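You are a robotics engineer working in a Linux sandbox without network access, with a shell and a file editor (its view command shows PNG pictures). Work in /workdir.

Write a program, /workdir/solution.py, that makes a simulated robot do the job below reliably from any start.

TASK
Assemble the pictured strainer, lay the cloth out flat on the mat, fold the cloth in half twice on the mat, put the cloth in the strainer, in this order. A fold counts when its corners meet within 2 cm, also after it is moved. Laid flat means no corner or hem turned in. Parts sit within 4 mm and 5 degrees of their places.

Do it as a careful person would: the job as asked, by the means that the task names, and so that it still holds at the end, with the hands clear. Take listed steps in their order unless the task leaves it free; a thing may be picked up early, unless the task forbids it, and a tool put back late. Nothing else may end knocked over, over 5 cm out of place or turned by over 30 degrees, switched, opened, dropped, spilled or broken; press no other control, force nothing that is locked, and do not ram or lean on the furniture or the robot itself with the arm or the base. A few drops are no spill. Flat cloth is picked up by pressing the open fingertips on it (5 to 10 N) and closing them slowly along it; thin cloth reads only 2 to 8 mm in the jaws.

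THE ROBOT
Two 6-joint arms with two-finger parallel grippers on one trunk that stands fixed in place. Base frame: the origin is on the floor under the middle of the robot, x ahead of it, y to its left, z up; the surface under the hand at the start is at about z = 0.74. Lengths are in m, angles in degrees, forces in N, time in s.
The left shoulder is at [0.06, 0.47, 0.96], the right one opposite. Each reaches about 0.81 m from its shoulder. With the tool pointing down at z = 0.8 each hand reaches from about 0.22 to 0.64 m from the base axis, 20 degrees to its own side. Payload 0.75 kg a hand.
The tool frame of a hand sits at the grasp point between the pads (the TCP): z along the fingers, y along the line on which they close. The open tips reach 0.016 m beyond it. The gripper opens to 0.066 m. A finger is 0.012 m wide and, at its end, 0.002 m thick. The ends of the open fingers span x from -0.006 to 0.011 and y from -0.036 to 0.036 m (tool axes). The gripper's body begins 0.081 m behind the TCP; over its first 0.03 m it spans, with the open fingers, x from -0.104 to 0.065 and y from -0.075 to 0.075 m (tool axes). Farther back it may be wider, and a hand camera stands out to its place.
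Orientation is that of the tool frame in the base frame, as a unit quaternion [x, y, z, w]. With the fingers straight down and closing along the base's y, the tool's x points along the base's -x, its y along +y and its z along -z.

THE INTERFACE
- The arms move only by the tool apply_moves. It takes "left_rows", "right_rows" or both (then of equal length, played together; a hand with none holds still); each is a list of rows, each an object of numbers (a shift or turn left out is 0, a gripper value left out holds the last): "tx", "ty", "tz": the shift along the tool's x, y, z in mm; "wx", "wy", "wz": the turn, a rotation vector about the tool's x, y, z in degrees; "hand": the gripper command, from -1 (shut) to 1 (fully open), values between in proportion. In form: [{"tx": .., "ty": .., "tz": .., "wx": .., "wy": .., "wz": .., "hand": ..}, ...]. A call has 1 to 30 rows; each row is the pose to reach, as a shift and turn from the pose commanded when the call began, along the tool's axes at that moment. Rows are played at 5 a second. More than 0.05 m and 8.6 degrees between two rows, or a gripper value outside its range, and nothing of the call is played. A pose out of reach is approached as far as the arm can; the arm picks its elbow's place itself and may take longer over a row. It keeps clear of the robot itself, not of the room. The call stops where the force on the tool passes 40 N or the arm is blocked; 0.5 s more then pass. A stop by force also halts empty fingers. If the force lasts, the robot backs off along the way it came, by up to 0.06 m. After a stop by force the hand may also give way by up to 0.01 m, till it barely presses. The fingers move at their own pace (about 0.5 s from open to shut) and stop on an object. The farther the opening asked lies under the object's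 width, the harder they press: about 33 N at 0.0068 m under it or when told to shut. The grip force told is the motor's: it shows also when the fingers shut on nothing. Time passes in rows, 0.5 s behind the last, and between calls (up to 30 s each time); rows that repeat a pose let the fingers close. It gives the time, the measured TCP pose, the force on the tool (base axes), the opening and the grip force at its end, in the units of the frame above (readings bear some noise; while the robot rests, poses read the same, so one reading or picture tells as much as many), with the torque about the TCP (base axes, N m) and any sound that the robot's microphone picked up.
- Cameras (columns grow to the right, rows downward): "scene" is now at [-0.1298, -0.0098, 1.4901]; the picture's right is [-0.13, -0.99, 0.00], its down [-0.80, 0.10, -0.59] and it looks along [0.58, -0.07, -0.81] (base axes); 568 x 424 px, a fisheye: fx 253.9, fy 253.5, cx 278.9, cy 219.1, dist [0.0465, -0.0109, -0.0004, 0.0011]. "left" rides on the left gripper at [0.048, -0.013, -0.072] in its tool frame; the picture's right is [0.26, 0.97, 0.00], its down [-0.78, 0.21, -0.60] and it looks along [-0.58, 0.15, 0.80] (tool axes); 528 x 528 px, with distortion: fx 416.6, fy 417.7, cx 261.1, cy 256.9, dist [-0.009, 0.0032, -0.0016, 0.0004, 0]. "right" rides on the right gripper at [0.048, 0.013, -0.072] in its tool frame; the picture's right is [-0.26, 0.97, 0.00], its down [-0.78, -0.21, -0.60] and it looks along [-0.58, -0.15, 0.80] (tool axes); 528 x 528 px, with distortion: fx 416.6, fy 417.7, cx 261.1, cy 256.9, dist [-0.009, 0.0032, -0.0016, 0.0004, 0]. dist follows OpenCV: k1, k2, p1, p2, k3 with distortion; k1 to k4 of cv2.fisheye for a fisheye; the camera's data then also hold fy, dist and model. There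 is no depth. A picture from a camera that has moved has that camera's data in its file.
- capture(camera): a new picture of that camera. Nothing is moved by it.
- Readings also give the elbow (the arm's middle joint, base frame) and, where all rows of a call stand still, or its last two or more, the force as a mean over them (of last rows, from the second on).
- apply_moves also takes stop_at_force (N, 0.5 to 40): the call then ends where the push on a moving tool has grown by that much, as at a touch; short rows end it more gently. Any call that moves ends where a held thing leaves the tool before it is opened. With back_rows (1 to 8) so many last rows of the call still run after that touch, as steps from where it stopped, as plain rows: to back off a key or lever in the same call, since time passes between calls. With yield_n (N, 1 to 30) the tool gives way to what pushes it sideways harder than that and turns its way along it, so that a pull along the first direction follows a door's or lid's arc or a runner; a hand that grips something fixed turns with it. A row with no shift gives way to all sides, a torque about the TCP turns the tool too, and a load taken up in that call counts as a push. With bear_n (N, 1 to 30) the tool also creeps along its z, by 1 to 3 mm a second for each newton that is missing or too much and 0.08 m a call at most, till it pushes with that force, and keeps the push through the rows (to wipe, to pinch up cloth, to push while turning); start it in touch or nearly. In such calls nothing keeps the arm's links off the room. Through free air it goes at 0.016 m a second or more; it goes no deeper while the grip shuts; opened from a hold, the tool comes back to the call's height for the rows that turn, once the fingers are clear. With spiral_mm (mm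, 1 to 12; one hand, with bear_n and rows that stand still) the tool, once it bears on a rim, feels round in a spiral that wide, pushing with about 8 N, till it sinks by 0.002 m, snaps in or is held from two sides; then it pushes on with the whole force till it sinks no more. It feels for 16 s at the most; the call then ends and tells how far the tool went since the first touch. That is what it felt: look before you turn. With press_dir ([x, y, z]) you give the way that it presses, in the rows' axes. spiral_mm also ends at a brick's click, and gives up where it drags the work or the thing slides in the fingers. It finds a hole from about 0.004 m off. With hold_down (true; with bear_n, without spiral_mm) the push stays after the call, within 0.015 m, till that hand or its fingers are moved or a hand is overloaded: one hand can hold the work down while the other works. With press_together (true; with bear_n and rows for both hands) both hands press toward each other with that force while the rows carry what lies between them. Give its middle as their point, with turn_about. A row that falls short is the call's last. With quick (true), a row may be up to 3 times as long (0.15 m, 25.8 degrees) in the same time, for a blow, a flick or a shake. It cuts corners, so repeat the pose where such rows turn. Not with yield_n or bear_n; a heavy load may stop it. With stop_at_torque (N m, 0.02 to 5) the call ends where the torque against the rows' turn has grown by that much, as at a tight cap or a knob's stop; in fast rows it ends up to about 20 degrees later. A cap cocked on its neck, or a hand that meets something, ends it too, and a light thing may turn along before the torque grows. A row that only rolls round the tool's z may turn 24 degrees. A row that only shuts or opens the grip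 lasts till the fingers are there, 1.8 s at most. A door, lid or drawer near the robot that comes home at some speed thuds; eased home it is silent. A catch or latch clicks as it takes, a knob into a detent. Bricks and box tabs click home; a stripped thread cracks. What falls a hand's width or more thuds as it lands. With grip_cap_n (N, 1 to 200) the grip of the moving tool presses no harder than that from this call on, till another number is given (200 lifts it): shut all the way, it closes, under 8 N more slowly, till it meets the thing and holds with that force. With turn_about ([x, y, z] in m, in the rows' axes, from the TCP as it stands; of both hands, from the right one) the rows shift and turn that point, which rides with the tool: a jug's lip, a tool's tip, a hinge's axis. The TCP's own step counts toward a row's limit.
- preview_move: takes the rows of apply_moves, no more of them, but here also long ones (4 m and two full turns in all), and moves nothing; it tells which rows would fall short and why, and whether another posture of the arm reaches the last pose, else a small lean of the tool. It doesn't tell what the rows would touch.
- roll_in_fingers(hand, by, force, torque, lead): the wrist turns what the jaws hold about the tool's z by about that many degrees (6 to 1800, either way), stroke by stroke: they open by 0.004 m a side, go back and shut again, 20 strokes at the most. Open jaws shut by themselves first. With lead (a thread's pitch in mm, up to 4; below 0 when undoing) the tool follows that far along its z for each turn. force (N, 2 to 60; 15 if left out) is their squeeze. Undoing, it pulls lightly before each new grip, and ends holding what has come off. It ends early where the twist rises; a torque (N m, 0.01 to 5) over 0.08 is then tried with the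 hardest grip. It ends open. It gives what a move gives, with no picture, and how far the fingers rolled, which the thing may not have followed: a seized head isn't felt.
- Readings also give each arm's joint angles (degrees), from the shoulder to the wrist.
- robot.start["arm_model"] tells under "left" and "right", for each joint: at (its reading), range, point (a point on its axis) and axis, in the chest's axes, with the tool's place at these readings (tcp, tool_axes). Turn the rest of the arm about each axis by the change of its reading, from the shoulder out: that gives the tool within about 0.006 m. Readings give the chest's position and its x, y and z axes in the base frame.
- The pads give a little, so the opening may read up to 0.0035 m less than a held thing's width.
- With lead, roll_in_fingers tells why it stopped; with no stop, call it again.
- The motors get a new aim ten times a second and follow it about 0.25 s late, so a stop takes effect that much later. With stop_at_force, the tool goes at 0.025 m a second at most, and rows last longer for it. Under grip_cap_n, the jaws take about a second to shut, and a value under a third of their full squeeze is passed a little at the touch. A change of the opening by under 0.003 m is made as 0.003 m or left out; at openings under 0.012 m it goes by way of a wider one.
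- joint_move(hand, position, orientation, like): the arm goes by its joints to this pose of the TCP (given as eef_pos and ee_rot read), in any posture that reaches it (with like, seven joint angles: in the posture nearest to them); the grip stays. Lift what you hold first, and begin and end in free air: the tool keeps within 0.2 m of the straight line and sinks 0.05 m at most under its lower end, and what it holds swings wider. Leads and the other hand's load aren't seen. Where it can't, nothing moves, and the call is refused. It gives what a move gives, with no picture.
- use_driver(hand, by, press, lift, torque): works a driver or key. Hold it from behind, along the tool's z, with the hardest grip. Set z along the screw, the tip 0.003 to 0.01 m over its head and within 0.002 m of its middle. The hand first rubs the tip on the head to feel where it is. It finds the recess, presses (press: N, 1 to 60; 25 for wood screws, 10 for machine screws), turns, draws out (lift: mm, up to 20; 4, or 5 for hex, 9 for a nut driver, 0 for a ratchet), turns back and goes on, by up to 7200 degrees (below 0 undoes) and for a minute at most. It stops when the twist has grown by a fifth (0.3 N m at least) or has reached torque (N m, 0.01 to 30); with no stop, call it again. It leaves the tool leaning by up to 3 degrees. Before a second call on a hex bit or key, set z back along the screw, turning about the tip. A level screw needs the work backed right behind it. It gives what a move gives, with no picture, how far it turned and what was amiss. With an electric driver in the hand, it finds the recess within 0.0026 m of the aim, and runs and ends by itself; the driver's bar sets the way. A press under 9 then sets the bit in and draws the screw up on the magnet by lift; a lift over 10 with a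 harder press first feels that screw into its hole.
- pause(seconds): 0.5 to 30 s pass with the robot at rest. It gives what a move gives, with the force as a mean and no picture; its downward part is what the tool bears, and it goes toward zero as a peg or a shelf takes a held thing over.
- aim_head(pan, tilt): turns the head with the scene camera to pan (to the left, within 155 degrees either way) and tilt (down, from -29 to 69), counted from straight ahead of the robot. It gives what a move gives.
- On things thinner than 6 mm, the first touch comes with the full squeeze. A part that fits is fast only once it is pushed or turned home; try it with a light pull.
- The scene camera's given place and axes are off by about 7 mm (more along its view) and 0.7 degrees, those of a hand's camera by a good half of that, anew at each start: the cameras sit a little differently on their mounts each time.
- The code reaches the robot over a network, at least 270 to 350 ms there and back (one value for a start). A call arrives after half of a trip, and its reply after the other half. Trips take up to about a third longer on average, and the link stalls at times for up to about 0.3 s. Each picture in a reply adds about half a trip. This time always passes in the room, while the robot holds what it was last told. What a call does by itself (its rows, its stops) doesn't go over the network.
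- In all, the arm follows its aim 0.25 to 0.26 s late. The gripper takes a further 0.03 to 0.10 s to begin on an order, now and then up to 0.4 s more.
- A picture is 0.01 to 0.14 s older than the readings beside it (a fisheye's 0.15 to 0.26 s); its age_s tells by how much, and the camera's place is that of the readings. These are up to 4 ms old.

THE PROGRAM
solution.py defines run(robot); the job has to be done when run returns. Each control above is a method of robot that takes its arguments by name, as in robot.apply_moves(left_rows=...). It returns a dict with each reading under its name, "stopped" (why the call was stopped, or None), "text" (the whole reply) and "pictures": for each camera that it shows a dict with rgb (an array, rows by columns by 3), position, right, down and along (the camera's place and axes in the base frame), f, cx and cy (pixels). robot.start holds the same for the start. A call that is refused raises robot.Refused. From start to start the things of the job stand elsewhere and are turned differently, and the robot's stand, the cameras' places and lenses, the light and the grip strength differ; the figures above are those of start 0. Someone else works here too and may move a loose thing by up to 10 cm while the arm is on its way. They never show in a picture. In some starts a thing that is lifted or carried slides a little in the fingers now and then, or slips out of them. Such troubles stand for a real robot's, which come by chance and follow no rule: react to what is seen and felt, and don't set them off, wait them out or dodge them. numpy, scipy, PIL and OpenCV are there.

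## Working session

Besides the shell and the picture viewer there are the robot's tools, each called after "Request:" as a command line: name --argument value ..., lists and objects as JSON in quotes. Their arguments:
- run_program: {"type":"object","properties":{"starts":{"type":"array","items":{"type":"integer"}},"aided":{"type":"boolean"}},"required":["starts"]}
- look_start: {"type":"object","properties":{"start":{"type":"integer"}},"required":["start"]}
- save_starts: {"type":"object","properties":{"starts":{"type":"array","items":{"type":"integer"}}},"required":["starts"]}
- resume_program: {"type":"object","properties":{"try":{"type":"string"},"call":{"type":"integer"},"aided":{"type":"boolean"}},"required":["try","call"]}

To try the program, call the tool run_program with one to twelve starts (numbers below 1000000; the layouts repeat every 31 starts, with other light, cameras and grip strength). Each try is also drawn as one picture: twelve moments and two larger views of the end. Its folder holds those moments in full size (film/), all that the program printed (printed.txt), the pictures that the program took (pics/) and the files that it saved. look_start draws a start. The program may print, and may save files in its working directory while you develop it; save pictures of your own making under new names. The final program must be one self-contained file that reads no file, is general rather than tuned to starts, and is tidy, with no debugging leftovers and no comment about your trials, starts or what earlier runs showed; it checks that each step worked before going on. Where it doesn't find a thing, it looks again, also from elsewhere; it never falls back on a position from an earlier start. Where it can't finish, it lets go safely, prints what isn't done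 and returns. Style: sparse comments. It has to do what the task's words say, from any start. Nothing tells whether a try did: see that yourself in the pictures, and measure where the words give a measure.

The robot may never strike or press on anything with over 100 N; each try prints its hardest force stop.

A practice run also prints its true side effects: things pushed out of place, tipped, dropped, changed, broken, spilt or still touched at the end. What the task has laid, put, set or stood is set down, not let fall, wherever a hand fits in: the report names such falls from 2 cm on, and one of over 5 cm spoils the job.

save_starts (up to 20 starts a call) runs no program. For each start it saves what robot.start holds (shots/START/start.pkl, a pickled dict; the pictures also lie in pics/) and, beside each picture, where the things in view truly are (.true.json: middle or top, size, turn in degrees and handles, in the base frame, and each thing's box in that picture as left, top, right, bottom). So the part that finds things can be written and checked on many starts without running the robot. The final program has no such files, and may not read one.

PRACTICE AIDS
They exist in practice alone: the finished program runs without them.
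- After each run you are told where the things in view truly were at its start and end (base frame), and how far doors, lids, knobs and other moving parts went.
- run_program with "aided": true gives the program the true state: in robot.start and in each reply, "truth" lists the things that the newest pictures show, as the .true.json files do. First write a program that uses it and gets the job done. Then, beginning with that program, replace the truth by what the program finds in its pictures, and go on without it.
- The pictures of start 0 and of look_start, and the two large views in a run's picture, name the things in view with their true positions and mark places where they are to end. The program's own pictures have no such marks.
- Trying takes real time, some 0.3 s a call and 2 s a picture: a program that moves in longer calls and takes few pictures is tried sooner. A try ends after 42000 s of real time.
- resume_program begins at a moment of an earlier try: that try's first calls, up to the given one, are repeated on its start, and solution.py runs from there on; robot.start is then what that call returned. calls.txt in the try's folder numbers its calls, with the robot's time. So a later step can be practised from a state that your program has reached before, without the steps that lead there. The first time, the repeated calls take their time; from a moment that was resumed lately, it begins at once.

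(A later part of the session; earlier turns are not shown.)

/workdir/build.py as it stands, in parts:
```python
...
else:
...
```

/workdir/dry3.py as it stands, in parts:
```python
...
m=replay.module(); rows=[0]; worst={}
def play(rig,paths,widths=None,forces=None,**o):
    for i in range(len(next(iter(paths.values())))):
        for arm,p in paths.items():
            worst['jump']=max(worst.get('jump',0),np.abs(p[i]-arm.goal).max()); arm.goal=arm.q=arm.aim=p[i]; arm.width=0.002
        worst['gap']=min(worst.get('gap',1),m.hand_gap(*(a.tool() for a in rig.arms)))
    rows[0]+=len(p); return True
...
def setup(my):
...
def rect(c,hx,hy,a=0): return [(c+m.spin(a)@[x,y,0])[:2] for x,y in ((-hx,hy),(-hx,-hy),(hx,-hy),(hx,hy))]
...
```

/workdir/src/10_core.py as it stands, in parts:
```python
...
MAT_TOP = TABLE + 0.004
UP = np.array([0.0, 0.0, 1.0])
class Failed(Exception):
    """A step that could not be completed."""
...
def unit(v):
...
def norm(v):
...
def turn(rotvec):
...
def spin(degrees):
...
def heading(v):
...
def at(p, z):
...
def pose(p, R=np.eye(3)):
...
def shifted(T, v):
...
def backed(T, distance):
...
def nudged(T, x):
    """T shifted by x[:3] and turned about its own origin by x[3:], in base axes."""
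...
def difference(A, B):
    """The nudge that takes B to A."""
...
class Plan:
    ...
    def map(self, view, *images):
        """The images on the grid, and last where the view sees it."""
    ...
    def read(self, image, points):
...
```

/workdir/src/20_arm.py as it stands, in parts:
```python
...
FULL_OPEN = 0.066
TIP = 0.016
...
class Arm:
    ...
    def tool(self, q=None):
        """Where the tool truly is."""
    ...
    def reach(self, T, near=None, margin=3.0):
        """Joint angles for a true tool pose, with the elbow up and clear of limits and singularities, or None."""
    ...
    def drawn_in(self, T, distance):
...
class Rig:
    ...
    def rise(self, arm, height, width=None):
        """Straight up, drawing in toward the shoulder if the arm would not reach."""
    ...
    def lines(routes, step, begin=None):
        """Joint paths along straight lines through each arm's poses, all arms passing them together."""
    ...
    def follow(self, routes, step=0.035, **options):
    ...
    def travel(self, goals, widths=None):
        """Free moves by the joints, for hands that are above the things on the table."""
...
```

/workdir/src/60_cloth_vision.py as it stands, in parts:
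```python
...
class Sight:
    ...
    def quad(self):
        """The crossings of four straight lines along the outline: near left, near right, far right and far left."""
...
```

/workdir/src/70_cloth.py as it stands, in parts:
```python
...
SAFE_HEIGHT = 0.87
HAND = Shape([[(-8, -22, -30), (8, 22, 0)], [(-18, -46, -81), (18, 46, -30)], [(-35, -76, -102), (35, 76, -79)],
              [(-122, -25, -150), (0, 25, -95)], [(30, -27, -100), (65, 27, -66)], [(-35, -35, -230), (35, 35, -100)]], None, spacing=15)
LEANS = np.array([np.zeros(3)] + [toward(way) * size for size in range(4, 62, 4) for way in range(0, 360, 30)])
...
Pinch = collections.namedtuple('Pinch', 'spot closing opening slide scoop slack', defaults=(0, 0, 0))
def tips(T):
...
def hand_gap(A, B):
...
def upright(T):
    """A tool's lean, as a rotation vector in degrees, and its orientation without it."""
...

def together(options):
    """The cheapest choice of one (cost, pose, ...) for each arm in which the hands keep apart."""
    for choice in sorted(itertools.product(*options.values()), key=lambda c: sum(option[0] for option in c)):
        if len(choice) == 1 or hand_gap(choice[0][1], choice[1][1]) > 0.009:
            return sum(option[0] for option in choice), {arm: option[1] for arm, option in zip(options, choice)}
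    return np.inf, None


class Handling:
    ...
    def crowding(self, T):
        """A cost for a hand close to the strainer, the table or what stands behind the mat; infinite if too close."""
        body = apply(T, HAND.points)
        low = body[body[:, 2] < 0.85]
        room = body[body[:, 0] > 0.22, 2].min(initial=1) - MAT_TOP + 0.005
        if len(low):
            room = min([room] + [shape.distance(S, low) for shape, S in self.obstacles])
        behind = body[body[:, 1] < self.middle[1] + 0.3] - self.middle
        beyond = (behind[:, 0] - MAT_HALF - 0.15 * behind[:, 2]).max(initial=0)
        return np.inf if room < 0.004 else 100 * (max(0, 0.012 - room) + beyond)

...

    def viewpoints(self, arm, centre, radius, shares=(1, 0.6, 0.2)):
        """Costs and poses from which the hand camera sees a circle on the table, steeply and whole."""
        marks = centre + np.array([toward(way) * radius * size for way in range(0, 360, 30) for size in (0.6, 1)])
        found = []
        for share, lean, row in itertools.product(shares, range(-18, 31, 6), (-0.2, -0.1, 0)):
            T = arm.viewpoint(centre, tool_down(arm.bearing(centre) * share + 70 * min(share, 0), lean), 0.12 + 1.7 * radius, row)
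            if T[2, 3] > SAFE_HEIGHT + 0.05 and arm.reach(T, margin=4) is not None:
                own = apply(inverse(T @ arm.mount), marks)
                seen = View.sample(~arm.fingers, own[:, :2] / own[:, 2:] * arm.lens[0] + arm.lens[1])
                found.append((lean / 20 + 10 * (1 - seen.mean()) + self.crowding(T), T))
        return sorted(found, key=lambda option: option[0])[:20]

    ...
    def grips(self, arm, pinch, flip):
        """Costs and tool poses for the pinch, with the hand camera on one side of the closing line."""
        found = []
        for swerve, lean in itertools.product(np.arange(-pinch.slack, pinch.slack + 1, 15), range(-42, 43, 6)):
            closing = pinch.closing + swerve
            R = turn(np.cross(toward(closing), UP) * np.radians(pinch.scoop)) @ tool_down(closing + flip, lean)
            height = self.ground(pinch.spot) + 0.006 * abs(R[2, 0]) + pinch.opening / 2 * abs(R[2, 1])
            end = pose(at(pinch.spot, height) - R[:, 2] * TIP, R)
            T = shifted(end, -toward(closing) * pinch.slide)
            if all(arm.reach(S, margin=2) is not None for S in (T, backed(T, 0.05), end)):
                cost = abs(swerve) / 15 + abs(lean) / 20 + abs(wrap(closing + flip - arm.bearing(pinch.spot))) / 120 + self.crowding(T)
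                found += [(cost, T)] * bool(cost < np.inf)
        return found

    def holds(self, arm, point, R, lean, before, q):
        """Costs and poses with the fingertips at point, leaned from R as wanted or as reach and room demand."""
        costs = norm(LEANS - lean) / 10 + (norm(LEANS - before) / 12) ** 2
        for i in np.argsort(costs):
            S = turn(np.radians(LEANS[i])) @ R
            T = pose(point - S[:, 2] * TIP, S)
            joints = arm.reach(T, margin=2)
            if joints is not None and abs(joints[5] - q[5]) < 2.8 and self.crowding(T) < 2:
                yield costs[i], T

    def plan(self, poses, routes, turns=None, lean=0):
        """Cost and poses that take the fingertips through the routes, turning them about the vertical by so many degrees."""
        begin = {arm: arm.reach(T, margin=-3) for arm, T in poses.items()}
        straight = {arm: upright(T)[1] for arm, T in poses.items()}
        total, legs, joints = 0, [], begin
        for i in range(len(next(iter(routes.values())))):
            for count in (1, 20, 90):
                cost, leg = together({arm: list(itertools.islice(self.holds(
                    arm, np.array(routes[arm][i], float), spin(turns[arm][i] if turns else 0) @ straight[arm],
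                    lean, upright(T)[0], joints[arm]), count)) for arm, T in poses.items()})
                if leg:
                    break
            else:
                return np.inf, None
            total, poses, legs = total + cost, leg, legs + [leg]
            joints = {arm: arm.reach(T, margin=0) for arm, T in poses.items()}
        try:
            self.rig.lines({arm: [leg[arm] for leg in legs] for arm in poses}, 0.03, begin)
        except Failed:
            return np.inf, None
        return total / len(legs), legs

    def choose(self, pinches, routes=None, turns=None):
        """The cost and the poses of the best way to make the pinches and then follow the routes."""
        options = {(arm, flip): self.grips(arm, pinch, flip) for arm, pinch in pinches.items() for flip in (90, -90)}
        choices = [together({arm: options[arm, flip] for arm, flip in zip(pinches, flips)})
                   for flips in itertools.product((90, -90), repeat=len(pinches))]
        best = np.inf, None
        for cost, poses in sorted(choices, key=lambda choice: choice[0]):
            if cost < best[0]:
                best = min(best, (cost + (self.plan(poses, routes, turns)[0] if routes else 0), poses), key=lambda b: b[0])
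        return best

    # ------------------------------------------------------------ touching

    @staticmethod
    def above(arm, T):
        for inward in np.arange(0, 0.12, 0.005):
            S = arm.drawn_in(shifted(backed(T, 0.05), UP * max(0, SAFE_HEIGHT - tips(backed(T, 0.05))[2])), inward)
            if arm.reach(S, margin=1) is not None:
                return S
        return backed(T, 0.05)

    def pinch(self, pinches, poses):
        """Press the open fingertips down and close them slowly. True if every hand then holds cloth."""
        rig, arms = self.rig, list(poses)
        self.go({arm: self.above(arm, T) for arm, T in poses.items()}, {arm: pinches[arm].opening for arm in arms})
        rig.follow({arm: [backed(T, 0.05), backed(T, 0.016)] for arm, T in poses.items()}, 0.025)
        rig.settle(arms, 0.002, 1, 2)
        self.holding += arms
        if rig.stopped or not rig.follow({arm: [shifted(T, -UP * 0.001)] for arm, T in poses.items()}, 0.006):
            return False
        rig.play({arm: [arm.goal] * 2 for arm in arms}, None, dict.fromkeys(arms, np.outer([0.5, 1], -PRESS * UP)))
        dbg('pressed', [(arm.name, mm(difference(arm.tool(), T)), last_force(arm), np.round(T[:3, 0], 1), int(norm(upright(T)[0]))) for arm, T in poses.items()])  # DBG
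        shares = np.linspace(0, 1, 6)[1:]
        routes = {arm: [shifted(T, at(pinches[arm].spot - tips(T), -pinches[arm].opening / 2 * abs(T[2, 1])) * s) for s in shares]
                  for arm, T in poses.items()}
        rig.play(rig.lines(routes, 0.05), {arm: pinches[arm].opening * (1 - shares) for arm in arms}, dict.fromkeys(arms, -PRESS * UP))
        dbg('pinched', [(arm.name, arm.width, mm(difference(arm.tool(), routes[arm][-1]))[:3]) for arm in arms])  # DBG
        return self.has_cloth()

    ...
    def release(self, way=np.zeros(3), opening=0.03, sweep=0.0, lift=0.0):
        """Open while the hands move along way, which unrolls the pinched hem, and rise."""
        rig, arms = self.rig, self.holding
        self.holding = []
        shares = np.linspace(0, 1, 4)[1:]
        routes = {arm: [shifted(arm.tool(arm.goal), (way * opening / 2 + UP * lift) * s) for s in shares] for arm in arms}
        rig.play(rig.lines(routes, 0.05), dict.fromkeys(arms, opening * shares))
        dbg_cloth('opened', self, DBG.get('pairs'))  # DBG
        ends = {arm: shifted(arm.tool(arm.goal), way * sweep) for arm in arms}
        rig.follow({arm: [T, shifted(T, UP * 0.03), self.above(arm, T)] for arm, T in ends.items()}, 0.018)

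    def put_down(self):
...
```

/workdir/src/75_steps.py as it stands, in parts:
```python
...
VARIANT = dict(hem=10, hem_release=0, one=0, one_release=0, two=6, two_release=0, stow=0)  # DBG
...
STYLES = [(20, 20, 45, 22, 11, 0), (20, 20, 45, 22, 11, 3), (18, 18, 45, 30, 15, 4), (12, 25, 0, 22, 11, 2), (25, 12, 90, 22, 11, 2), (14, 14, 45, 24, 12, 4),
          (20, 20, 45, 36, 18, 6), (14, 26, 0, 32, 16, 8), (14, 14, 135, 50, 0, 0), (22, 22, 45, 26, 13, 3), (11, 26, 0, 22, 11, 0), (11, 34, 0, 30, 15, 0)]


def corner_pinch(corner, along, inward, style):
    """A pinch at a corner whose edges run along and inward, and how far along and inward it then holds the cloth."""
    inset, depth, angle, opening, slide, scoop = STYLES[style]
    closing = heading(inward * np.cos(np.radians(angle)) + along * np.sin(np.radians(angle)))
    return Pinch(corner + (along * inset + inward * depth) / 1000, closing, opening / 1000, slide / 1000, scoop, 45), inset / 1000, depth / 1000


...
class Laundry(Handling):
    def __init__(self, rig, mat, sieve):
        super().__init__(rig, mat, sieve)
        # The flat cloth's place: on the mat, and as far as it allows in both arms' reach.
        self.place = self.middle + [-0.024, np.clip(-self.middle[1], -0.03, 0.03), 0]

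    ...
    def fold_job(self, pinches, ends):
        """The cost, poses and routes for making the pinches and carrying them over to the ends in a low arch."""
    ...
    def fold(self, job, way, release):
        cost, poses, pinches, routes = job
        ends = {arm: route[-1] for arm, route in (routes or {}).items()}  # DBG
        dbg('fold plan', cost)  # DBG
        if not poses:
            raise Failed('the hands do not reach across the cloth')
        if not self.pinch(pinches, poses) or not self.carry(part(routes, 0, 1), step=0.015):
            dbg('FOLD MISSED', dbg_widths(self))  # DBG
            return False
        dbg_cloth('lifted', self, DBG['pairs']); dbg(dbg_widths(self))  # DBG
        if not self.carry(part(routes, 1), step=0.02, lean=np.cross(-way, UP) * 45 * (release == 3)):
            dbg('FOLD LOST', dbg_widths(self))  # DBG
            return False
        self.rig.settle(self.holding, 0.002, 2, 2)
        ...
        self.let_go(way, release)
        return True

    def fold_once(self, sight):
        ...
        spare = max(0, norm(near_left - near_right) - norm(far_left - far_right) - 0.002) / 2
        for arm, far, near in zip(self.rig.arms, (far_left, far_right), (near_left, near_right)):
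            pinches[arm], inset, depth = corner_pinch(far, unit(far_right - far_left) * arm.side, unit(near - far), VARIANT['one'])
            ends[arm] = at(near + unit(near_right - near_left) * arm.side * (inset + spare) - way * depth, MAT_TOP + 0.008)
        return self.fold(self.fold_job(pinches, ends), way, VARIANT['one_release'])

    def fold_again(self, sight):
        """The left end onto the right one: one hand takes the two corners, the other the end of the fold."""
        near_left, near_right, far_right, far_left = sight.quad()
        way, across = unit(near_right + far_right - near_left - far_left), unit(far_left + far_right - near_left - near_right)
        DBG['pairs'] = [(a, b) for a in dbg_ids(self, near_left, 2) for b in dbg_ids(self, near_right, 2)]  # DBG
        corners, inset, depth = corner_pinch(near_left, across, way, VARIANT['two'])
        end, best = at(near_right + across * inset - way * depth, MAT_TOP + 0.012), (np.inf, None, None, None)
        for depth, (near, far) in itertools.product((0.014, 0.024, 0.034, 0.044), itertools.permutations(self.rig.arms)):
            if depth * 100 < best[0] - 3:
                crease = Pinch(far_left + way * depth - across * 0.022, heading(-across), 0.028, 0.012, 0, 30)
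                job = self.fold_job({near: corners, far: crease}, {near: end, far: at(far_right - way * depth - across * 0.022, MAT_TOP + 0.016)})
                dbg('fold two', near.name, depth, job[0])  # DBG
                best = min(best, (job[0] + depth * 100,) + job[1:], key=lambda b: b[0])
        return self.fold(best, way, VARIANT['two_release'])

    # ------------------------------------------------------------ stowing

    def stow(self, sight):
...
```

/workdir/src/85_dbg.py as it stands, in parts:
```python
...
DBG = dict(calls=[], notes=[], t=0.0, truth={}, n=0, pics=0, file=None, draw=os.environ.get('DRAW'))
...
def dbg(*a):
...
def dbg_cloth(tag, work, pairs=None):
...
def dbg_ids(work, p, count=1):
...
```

View /workdir/v/a.png

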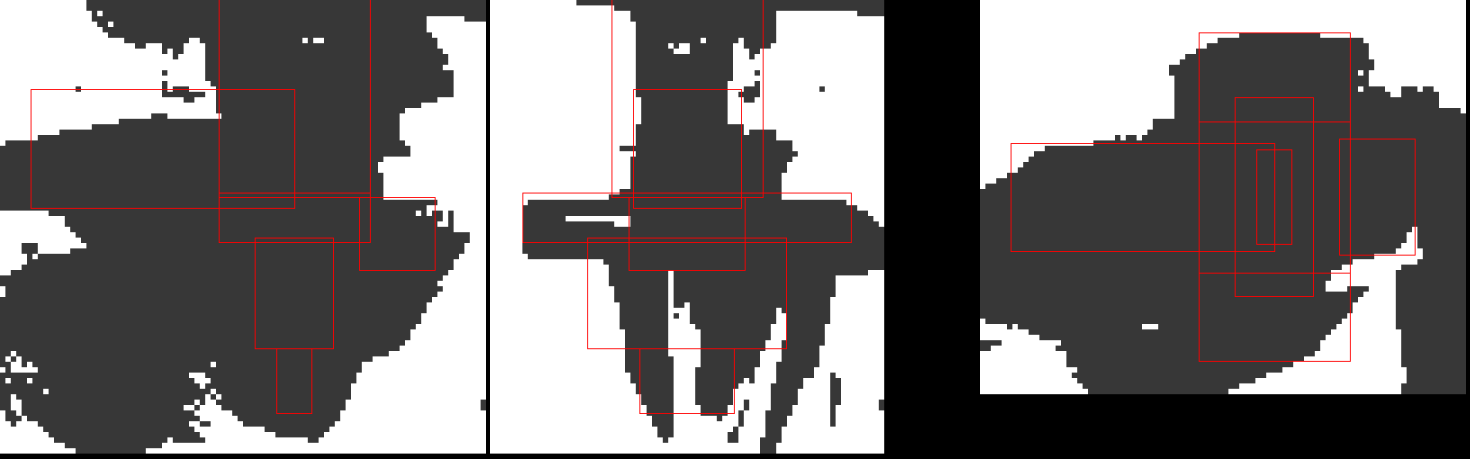

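```bash
cd /workdir && python3 - <<'EOF'
def rep(a,b):
    global s
    assert s.count(a)==1,(s.count(a),a); s=s.replace(a,b)
p='src/70_cloth.py'; s=open(p).read()
rep("(35, 76, -79)]","(35, 76, -76)]")
rep("(-122, -25, -150), (0, 25, -95)","(-122, -25, -150), (0, 25, -100)")
rep("range(-42, 43, 6)):\n            closing","range(-44, 45, 4)):\n            closing")
rep("return np.inf if room < 0.004 else","return np.inf if room < 0.003 else")
a=s.index("    def go("); b=s.index("    def viewpoints(")
s=s[:a]+'''    def apart(self, stages):
        """Whether the hands keep apart on free moves through the stages' poses."""
        joints = [{arm: arm.goal for arm in self.rig.arms}]
        for goals in stages:
            joints.append(joints[-1] | {arm: arm.reach(T, margin=0) for arm, T in goals.items()})
        return all(q is not None for qs in joints for q in qs.values()) and all(
            hand_gap(*(arm.tool(a[arm] + (b[arm] - a[arm]) * t) for arm in a)) > 0.005
            for a, b in zip(joints, joints[1:]) for t in np.linspace(0.1, 1, 12))

    def go(self, goals, widths=FULL_OPEN):
        """Free moves at a safe height that keep the hands apart."""
        rig = self.rig
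        for arm in goals:
            if tips(arm.tool())[2] < SAFE_HEIGHT - 0.02:
                rig.rise(arm, SAFE_HEIGHT - tips(arm.tool(arm.goal))[2])
        free = [arm for arm in rig.arms if arm not in self.holding]
        back = {arm: arm.drawn_in(shifted(arm.tool(arm.goal), UP * 0.02), 0.08) for arm in free}
        short = {arm: arm.drawn_in(shifted(T, UP * 0.02), 0.08) for arm, T in goals.items()}
        parked = {arm: rig.parked(arm) for arm in free}
        ways = [[goals], [short, goals], [back, goals], [back, short, goals], [parked, goals], [parked, short, goals]]
        for way in (next(filter(self.apart, ways), ways[-2]), ways[-2]):
            if all(rig.travel(stage, widths) for stage in way):
                return
        raise Failed('the hands are in each other\\'s way')

'''+s[b:]
a=s.index("    @staticmethod\n    def above("); b=s.index("    def pinch(")
s=s[:a]+'''    def way_up(self, poses, sweep=np.zeros(3)):
        """Routes that take the hands from these poses, after a level sweep, up to a safe height."""
        routes = {}
        for arm, T in poses.items():
            p, back = tips(T) + sweep, at(-T[:3, 2], 0)
            routes[arm] = [p, p + back * 0.02 + UP * 0.035, at(p + back * 0.06, max(SAFE_HEIGHT, p[2] + 0.06))][0 if sweep.any() else 1:]
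        legs = self.plan(poses, routes)[1] or [{arm: backed(T, 0.05) for arm, T in poses.items()}]
        return {arm: [leg[arm] for leg in legs] for arm in poses}

'''+s[b:]
rep("""        self.go({arm: self.above(arm, T) for arm, T in poses.items()}, {arm: pinches[arm].opening for arm in arms})
        rig.follow({arm: [backed(T, 0.05), backed(T, 0.016)] for arm, T in poses.items()}, 0.025)
""","""        above = self.way_up(poses)
        self.go({arm: above[arm][-1] for arm in arms}, {arm: pinches[arm].opening for arm in arms})
        rig.follow({arm: [above[arm][0], backed(T, 0.016)] for arm, T in poses.items()}, 0.025)
""")
rep("""        ends = {arm: shifted(arm.tool(arm.goal), way * sweep) for arm in arms}
        rig.follow({arm: [T, shifted(T, UP * 0.03), self.above(arm, T)] for arm, T in ends.items()}, 0.018)
""","""        rig.follow(self.way_up({arm: arm.tool(arm.goal) for arm in arms}, way * sweep), 0.018)
""")
open(p,'w').write(s)
p='src/75_steps.py'; s=open(p).read()
rep("[-0.024, np.clip(-self.middle[1], -0.03, 0.03), 0]","[-0.028, np.clip(-0.4 * self.middle[1], -0.032, 0.01), 0]")
rep("* 45 * (release == 3)","* 35 * (release == 3)")
rep("def corner_pinch(corner, along, inward, style):","def corner_pinch(corner, along, inward, style, deeper=0):")
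rep("    closing = heading(inward * np.cos(","    depth += deeper\n    closing = heading(inward * np.cos(")
rep("""        for arm, far, near in zip(self.rig.arms, (far_left, far_right), (near_left, near_right)):
            pinches[arm], inset, depth = corner_pinch(far, unit(far_right - far_left) * arm.side, unit(near - far), VARIANT['one'])
""","""        for arm, far, near in zip(self.rig.arms, (far_left, far_right), (near_left, near_right)):
            for deeper in range(0, 31, 6):
                pinches[arm], inset, depth = corner_pinch(far, unit(far_right - far_left) * arm.side, unit(near - far), VARIANT['one'], deeper)
                if any(self.grips(arm, pinches[arm], flip) for flip in (90, -90)):
                    break
            dbg('deeper', deeper)  # DBG
""")
a=s.index("    def fold_again("); b=s.index("    # ------------------------------------------------------------ stowing")
s=s[:a]+'''    def fold_again(self, sight):
        """The left end onto the right one: the right hand takes the two corners, the left hand the end of the fold."""
        rig = self.rig
        near_left, near_right, far_right, far_left = sight.quad()
        way, across = unit(near_right + far_right - near_left - far_left), unit(far_left + far_right - near_left - near_right)
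        DBG['pairs'] = [(a, b) for a in dbg_ids(self, near_left, 2) for b in dbg_ids(self, near_right, 2)]  # DBG
        for deeper in range(0, 31, 6):
            corners, inset, depth = corner_pinch(near_left, across, way, VARIANT['two'], deeper)
            if any(self.grips(rig.right, corners, flip) for flip in (90, -90)):
                break
        dbg('deeper', deeper)  # DBG
        crease = Pinch(far_left + way * 0.018 - across * 0.02, heading(way - across), 0.03, 0.015, 3, 45)
        ends = {rig.right: at(near_right + across * inset - way * depth, MAT_TOP + 0.012),
                rig.left: at(far_right - way * 0.018 - across * 0.02, MAT_TOP + 0.016)}
        return self.fold(self.fold_job({rig.right: corners, rig.left: crease}, ends), way, VARIANT['two_release'])

'''+s[b:]
open(p,'w').write(s)
s=open('dry3.py').read()
rep("worst['gap']=min(worst.get('gap',1),m.hand_gap(*(a.tool() for a in rig.arms)))","g=m.hand_gap(*(a.tool() for a in rig.arms)); worst['gap']=min(worst.get('gap',1),g)\n        if g<0.003: worst[traceback.extract_stack()[-3].name+str(traceback.extract_stack()[-3].lineno)]=g")
open('dry3.py','w').write(s)
EOF
python3 build.py exp/e4.py && timeout 570 python3 dry3.py; grep -E "=====|fold (two|plan)|deeper" /tmp/dbg.txt | sed -E 's/\[0 0s p0\] //' | tr '\n' ';' | sed 's/=====/\n/g' | grep plan | grep -E "^ 0.(1|05)"
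```

```text
-0.05 corner True rows 181 cpu 1.4 {'jump': 0.253, 'gap': 0.081}
-0.05 tri True rows 100 cpu 2.9 {'jump': 0.19, 'gap': 0.002, '<genexpr>1463': 0.002}
-0.05 strip True rows 100 cpu 3.5 {'jump': 0.275, 'gap': 0.009}
-0.05 side True rows 96 cpu 4.8 {'jump': 0.234, 'gap': 0.007}
-0.05 one2 FAILED the left arm does not reach its way rows 67 cpu 2.0 {'jump': 0.249, 'gap': 0.011}
-0.05 one3 True rows 77 cpu 2.8 {'jump': 0.26, 'gap': 0.01}
-0.05 one4 True rows 65 cpu 2.0 {'jump': 0.181, 'gap': 0.007}
-0.05 two6 True rows 83 cpu 7.0 {'jump': 0.194, 'gap': 0.0, '<genexpr>1463': 0.0, 'fold1841': 0.0}
-0.05 two7 FAILED the right arm does not reach its way rows 94 cpu 6.2 {'jump': 0.336, 'gap': 0.0, 'move482': 0.0, '<genexpr>1463': 0.0, 'fold1841': 0.0}
-0.05 two8 FAILED the right arm does not reach its way rows 124 cpu 8.5 {'jump': 0.184, 'gap': 0.0, 'move482': 0.0, '<genexpr>1463': 0.0}
-0.05 stow0 True rows 148 cpu 0.7 {'jump': 0.21, 'gap': 0.0, 'move482': 0.0}
-0.05 stow1 True rows 114 cpu 0.6 {'jump': 0.207, 'gap': 0.013}
0 corner True rows 180 cpu 1.3 {'jump': 0.294, 'gap': 0.084}
0 tri True rows 98 cpu 2.9 {'jump': 0.19, 'gap': 0.005}
0 strip True rows 96 cpu 3.8 {'jump': 0.307, 'gap': 0.006}
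0 side True rows 98 cpu 3.3 {'jump': 0.254, 'gap': 0.007}
0 one2 FAILED the left arm does not reach its way rows 68 cpu 2.1 {'jump': 0.252, 'gap': 0.011}
0 one3 True rows 78 cpu 2.5 {'jump': 0.262, 'gap': 0.01}
0 one4 True rows 69 cpu 2.2 {'jump': 0.256, 'gap': 0.011}
0 two6 True rows 96 cpu 5.4 {'jump': 0.844, 'gap': 0.0, '<genexpr>1463': 0.002, 'fold1841': 0.0}
0 two7 True rows 126 cpu 5.9 {'jump': 0.256, 'gap': 0.0, '<genexpr>1463': 0.0}
0 two8 True rows 120 cpu 7.8 {'jump': 0.323, 'gap': 0.002, 'carry1615': 0.002}
0 stow0 True rows 141 cpu 0.8 {'jump': 0.222, 'gap': 0.01}
0 stow1 True rows 109 cpu 0.7 {'jump': 0.219, 'gap': 0.01}
0.05 corner True rows 190 cpu 1.2 {'jump': 0.317, 'gap': 0.119}
0.05 tri True rows 96 cpu 2.8 {'jump': 0.204, 'gap': 0.016}
0.05 strip True rows 102 cpu 3.7 {'jump': 0.318, 'gap': 0.009}
0.05 side True rows 116 cpu 4.2 {'jump': 0.176, 'gap': 0.0, '<genexpr>1463': 0.0}
0.05 one2 FAILED the left arm does not reach its way rows 68 cpu 2.0 {'jump': 0.255, 'gap': 0.02}
0.05 one3 True rows 74 cpu 2.8 {'jump': 0.261, 'gap': 0.007}
0.05 one4 True rows 66 cpu 2.1 {'jump': 0.176, 'gap': 0.011}
0.05 two6 True rows 99 cpu 5.9 {'jump': 0.243, 'gap': 0.007}
0.05 two7 True rows 124 cpu 5.6 {'jump': 0.205, 'gap': 0.0, '<genexpr>1463': 0.0}
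0.05 two8 True rows 127 cpu 6.8 {'jump': 0.264, 'gap': 0.0, '<genexpr>1463': 0.0, 'fold1841': 0.002, 'carry1615': 0.001, 'release1626': 0.0}
0.05 stow0 True rows 106 cpu 0.9 {'jump': 0.194, 'gap': 0.017}
0.05 stow1 True rows 108 cpu 0.8 {'jump': 0.175, 'gap': 0.017}
0.1 corner True rows 190 cpu 1.2 {'jump': 0.284, 'gap': 0.105}
0.1 tri True rows 100 cpu 2.5 {'jump': 0.239, 'gap': 0.015}
0.1 strip True rows 117 cpu 3.2 {'jump': 0.258, 'gap': 0.015}
0.1 side True rows 105 cpu 3.7 {'jump': 0.212, 'gap': 0.009}
0.1 one2 FAILED the hands do not reach across the cloth rows 14 cpu 3.3 {'jump': 0.126, 'gap': 0.009}
0.1 one3 FAILED the hands do not reach across the cloth rows 1 cpu 3.1 {'jump': 0.0, 'gap': 0.023}
0.1 one4 True rows 59 cpu 2.4 {'jump': 0.171, 'gap': 0.006}
0.1 two6 True rows 60 cpu 6.0 {'jump': 0.216, 'gap': 0.009}
0.1 two7 FAILED the right arm does not reach its way rows 91 cpu 6.0 {'jump': 0.315, 'gap': 0.01}
0.1 two8 True rows 95 cpu 6.1 {'jump': 0.333, 'gap': 0.004}
0.1 stow0 True rows 130 cpu 0.7 {'jump': 0.184, 'gap': 0.007}
0.1 stow1 True rows 123 cpu 0.8 {'jump': 0.178, 'gap': 0.046}
 0.05 one2;deeper 0;deeper 0;fold plan 1.7874;
 0.05 one3;deeper 0;deeper 0;fold plan 3.6162;
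 0.05 one4;deeper 0;deeper 0;fold plan 3.6972;
 0.05 two6;deeper 0;fold plan 5.563;
 0.05 two7;deeper 0;fold plan 8.3927;
 0.05 two8;deeper 0;fold plan 12.4618;
 0.1 one2;deeper 0;deeper 0;fold plan inf;
 0.1 one3;deeper 0;deeper 0;fold plan inf;
 0.1 one4;deeper 0;deeper 6;fold plan 6.2108;
 0.1 two6;deeper 0;fold plan 7.6931;
 0.1 two7;deeper 30;fold plan 7.753;
 0.1 two8;deeper 0;fold plan 14.2643;
```

```bash
cd /workdir && python3 - <<'EOF'
def rep(a,b):
    global s
    assert s.count(a)==1,(s.count(a),a); s=s.replace(a,b)
p='src/70_cloth.py'; s=open(p).read()
rep("""        back = {arm: arm.drawn_in(shifted(arm.tool(arm.goal), UP * 0.02), 0.08) for arm in free}
        short = {arm: arm.drawn_in(shifted(T, UP * 0.02), 0.08) for arm, T in goals.items()}
""","""        back = {arm: shifted(arm.tool(arm.goal), [0, 0.09 * arm.side, 0.01]) for arm in free}
        short = {arm: shifted(T, [0, 0.09 * arm.side, 0.01]) for arm, T in goals.items()}
""")
rep("""        for way in (next(filter(self.apart, ways), ways[-2]), ways[-2]):
""","""        dbg('NO WAY') if not any(map(self.apart, ways)) else None  # DBG
        for way in (next(filter(self.apart, ways), ways[-2]), ways[-2]):
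""")
rep("""def together(options):
    \"\"\"The cheapest choice of one (cost, pose, ...) for each arm in which the hands keep apart.\"\"\"
    for choice in sorted(itertools.product(*options.values()), key=lambda c: sum(option[0] for option in c)):
        if len(choice) == 1 or hand_gap(choice[0][1], choice[1][1]) > 0.009:
            return sum(option[0] for option in choice), {arm: option[1] for arm, option in zip(options, choice)}
    return np.inf, None
""","""def pairings(options):
    \"\"\"Choices of one (cost, poses...) for each arm in which the hands keep apart: their costs and first poses, cheapest first.\"\"\"
    for choice in sorted(itertools.product(*options.values()), key=lambda c: sum(option[0] for option in c)):
        if len(choice) == 1 or all(hand_gap(A, B) > 0.012 for A, B in zip(choice[0][1:], choice[1][1:])):
            yield sum(option[0] for option in choice), {arm: option[1] for arm, option in zip(options, choice)}


def together(options):
    return next(pairings(options), (np.inf, None))
""")
rep("found += [(cost, T)] * bool(cost < np.inf)","found += [(cost, T, end)] * bool(cost < np.inf and self.crowding(end) < np.inf)")
a=s.index("    def choose("); b=s.index("    # ------------------------------------------------------------ touching")
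s=s[:a]+'''    def choose(self, pinches, routes=None, turns=None):
        """The cost and the poses of the best way to make the pinches and then follow the routes."""
        options = {(arm, flip): self.grips(arm, pinch, flip) for arm, pinch in pinches.items() for flip in (90, -90)}
        best = np.inf, None
        for flips in itertools.product((90, -90), repeat=len(pinches)):
            for cost, poses in itertools.islice(pairings({arm: options[arm, flip] for arm, flip in zip(pinches, flips)}), 0, 12, 4):
                if cost < best[0] and self.way_up(poses):
                    cost += self.plan(poses, routes, turns)[0] if routes else 0
                    best = min(best, (cost, poses), key=lambda b: b[0])
                    if cost < np.inf:
                        break
        return best

'''+s[b:]
rep("""        legs = self.plan(poses, routes)[1] or [{arm: backed(T, 0.05) for arm, T in poses.items()}]
        return {arm: [leg[arm] for leg in legs] for arm in poses}
""","""        legs = self.plan(poses, routes)[1]
        return legs and {arm: [leg[arm] for leg in legs] for arm in poses}
""")
rep("""        routes = {arm: [shifted(arm.tool(arm.goal), (way * opening / 2 + UP * lift) * s) for s in shares] for arm in arms}
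        rig.play(rig.lines(routes, 0.05), dict.fromkeys(arms, opening * shares))
        dbg_cloth('opened', self, DBG.get('pairs'))  # DBG
        rig.follow(self.way_up({arm: arm.tool(arm.goal) for arm in arms}, way * sweep), 0.018)
""","""        poses = {arm: arm.tool(arm.goal) for arm in arms}
        legs = self.plan(poses, {arm: [tips(T) + way * opening / 2 + UP * lift] for arm, T in poses.items()})[1] or [poses]
        routes = {arm: [nudged(T, difference(legs[0][arm], T) * s) for s in shares] for arm, T in poses.items()}
        paths = rig.lines(routes, 0.05)
        rig.play(paths, {arm: np.linspace(0, opening, len(path) + 1)[1:] for arm, path in paths.items()})
        dbg_cloth('opened', self, DBG.get('pairs'))  # DBG
        poses = {arm: arm.tool(arm.goal) for arm in arms}
        rig.follow(self.way_up(poses, way * sweep) or self.way_up(poses) or {arm: [shifted(T, UP * 0.1)] for arm, T in poses.items()}, 0.018)
""")
open(p,'w').write(s)
EOF
python3 build.py exp/e4.py && timeout 570 python3 dry3.py | awk '!($3=="True" && NF==11)'; grep -E "=====|fold (two|plan)|deeper|NO WAY" /tmp/dbg.txt | sed -E 's/\[0 0s p0\] //' | tr '\n' ';' | sed 's/=====/\n/g' | grep -E "plan|WAY" | grep -E "^ 0.(1|05)|WAY"
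```

```text
-0.05 two7 True rows 92 cpu 15.3 {'jump': 0.309, 'gap': 0.0, '<genexpr>1467': 0.0}
0.05 two7 True rows 94 cpu 5.5 {'jump': 0.259, 'gap': 0.0, '<genexpr>1467': 0.0}
0.05 two8 True rows 105 cpu 8.0 {'jump': 0.266, 'gap': 0.0, '<genexpr>1467': 0.0}
0.1 one2 FAILED the hands do not reach across the cloth rows 14 cpu 7.2 {'jump': 0.126, 'gap': 0.009}
0.1 one3 FAILED the hands do not reach across the cloth rows 1 cpu 6.5 {'jump': 0.0, 'gap': 0.023}
0.1 two8 True rows 83 cpu 6.8 {'jump': 0.245, 'gap': 0.0, 'let_go1691': 0.003}
 -0.05 two7;deeper 0;fold plan 8.5679;NO WAY;
 0.05 one2;deeper 0;deeper 0;fold plan 1.7874;
 0.05 one3;deeper 0;deeper 0;fold plan 3.9051;
 0.05 one4;deeper 0;deeper 0;fold plan 3.6972;
 0.05 two6;deeper 0;fold plan 5.9316;
 0.05 two7;deeper 0;fold plan 8.6679;
 0.05 two8;deeper 0;fold plan 13.7513;
 0.1 one2;deeper 0;deeper 6;fold plan inf;
 0.1 one3;deeper 0;deeper 0;fold plan inf;
 0.1 one4;deeper 0;deeper 6;fold plan 6.2108;
 0.1 two6;deeper 0;fold plan 8.3556;
 0.1 two7;deeper 30;fold plan 8.4023;
 0.1 two8;deeper 0;fold plan 15.1758;
```

```bash
cd /workdir && cat > t7.py <<'EOF'
import dry3, numpy as np, itertools
m=dry3.m
w=dry3.setup(0.1); arm=w.rig.right
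nl,nr,fr,fl=[m.at(p,m.MAT_TOP) for p in dry3.rect(w.place,.135,.135,2)]
for deeper in (0,6,12,18,24,30):
    pinch,i,d=m.corner_pinch(fr,m.unit(fl-fr),m.unit(nr-fr),2,deeper)
    for flip in (90,-90):
        g=sorted(w.grips(arm,pinch,flip),key=lambda x:x[0])
        out=[]
        for c,T,_ in g[:3]:
            end=m.at(nr+[d,i,0],m.MAT_TOP+0.008); a=np.radians(np.arange(20,181,20))[:,None]; st=pinch.spot
            route=list(st+(end-st)*(1-np.cos(a))/2+m.UP*0.07*np.sin(a))
            n=max([0]+[k for k in range(1,10) if w.plan({arm:T},{arm:route[:k]})[1]])
            out.append((round(float(c),1),int(m.norm(m.upright(T)[0])),int(m.heading(T[:3,0])),bool(w.way_up({arm:T})),n))
        print(deeper,flip,len(g),out)
EOF
python3 t7.py
```

```text
0 90 0 []
0 -90 0 []
6 90 1 [(2.6, 16, 45, True, 8)]
6 -90 0 []
12 90 1 [(2.5, 16, 45, True, 8)]
12 -90 0 []
18 90 1 [(2.5, 16, 45, True, 8)]
18 -90 0 []
24 90 2 [(2.4, 12, 46, True, 8), (3.1, 16, 45, True, 8)]
24 -90 0 []
30 90 2 [(2.9, 12, 46, True, 8), (3.7, 16, 60, True, 9)]
30 -90 0 []
```

```bash
cd /workdir && python3 - <<'EOF'
def rep(a,b):
    global s
    assert s.count(a)==1,(s.count(a),a); s=s.replace(a,b)
p='src/70_cloth.py'; s=open(p).read()
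a=s.index("    def holds("); b=s.index("        try:\n            self.rig.lines(")
s=s[:a]+'''    def holds(self, arm, point, before, swing, lean):
        """Costs and poses with the fingertips at point that follow the pose before, turned by swing and leaned as wanted."""
        leaned, R = upright(before)
        roll = arm.reach(before, margin=-3)[5]
        twists = (0, 9, -9) if abs(roll) > 2.6 else (0,)
        costs = norm(LEANS - lean) / 10 + (norm(LEANS - leaned) / 12) ** 2
        for i, twist in itertools.product(np.argsort(costs), twists):
            S = turn(np.radians(LEANS[i])) @ spin(swing + twist) @ R
            T = pose(point - S[:, 2] * TIP, S)
            joints = arm.reach(T, margin=2)
            if joints is not None and abs(joints[5] - roll) < 2.8 and self.crowding(T) < 2:
                yield costs[i] + abs(twist) / 10, T

    def plan(self, poses, routes, turns=None, lean=0):
        """Cost and poses that take the fingertips through the routes, turning them about the vertical by so many degrees."""
        begin = {arm: arm.reach(T, margin=-3) for arm, T in poses.items()}
        if any(q is None for q in begin.values()):
            return np.inf, None
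        total, legs = 0, []
        for i in range(len(next(iter(routes.values())))):
            for count in (1, 20, 90):
                cost, leg = together({arm: list(itertools.islice(self.holds(
                    arm, np.array(routes[arm][i], float), T, np.diff(turns[arm], prepend=0)[i] if turns else 0, lean), count))
                    for arm, T in poses.items()})
                if leg:
                    break
            else:
                return np.inf, None
            total, poses, legs = total + cost, leg, legs + [leg]
'''+s[b:]
open(p,'w').write(s)
EOF
python3 build.py exp/e4.py && timeout 570 python3 dry3.py | awk '!($3=="True" && NF==11)'; grep -E "=====|fold (two|plan)|deeper|NO WAY" /tmp/dbg.txt | sed -E 's/\[0 0s p0\] //' | tr '\n' ';' | sed 's/=====/\n/g' | grep -E "plan|WAY" | grep -E "^ 0.(1|05)|WAY"
```

```text
-0.05 two7 True rows 92 cpu 14.3 {'jump': 0.309, 'gap': 0.0, '<genexpr>1467': 0.0}
0.05 two7 True rows 94 cpu 5.4 {'jump': 0.259, 'gap': 0.0, '<genexpr>1467': 0.0}
0.05 two8 True rows 105 cpu 10.9 {'jump': 0.289, 'gap': 0.0, '<genexpr>1467': 0.0}
0.1 two8 True rows 85 cpu 9.5 {'jump': 0.242, 'gap': 0.002, 'let_go1694': 0.002}
 -0.05 two7;deeper 0;fold plan 8.5679;NO WAY;
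 0.05 one2;deeper 0;deeper 0;fold plan 1.7874;
 0.05 one3;deeper 0;deeper 0;fold plan 3.9051;
 0.05 one4;deeper 0;deeper 0;fold plan 3.6972;
 0.05 two6;deeper 0;fold plan 5.9316;
 0.05 two7;deeper 0;fold plan 8.6679;
 0.05 two8;deeper 0;fold plan 13.8058;
 0.1 one2;deeper 0;deeper 6;fold plan 3.8256;
 0.1 one3;deeper 0;deeper 0;fold plan 6.6146;
 0.1 one4;deeper 0;deeper 6;fold plan 6.2108;
 0.1 two6;deeper 0;fold plan 8.3556;
 0.1 two7;deeper 30;fold plan 8.4023;
 0.1 two8;deeper 0;fold plan 15.5997;
```

```bash
cd /workdir && sed -i 's/(14, 26, 0, 32, 16, 8), (14, 14, 135, 50, 0, 0)/(24, 24, 45, 44, 22, 5), (16, 16, 45, 30, 15, 9)/' src/75_steps.py && python3 build.py exp/e4.py && timeout 570 python3 dry3.py two6 two7 two8 | awk '!($3=="True" && NF==11)'; python3 -m pyflakes solution.py 2>/dev/null | head; python3 replay.py runs/009_start6; tail -3 /tmp/dbg.txt | cut -c1-200
```

```text
0.05 two7 True rows 95 cpu 6.0 {'jump': 0.278, 'gap': 0.0, '<genexpr>1467': 0.0}
replay ends at call 61
End: replay ends at call 61

[61 124s p23] cpu 9.6482
```

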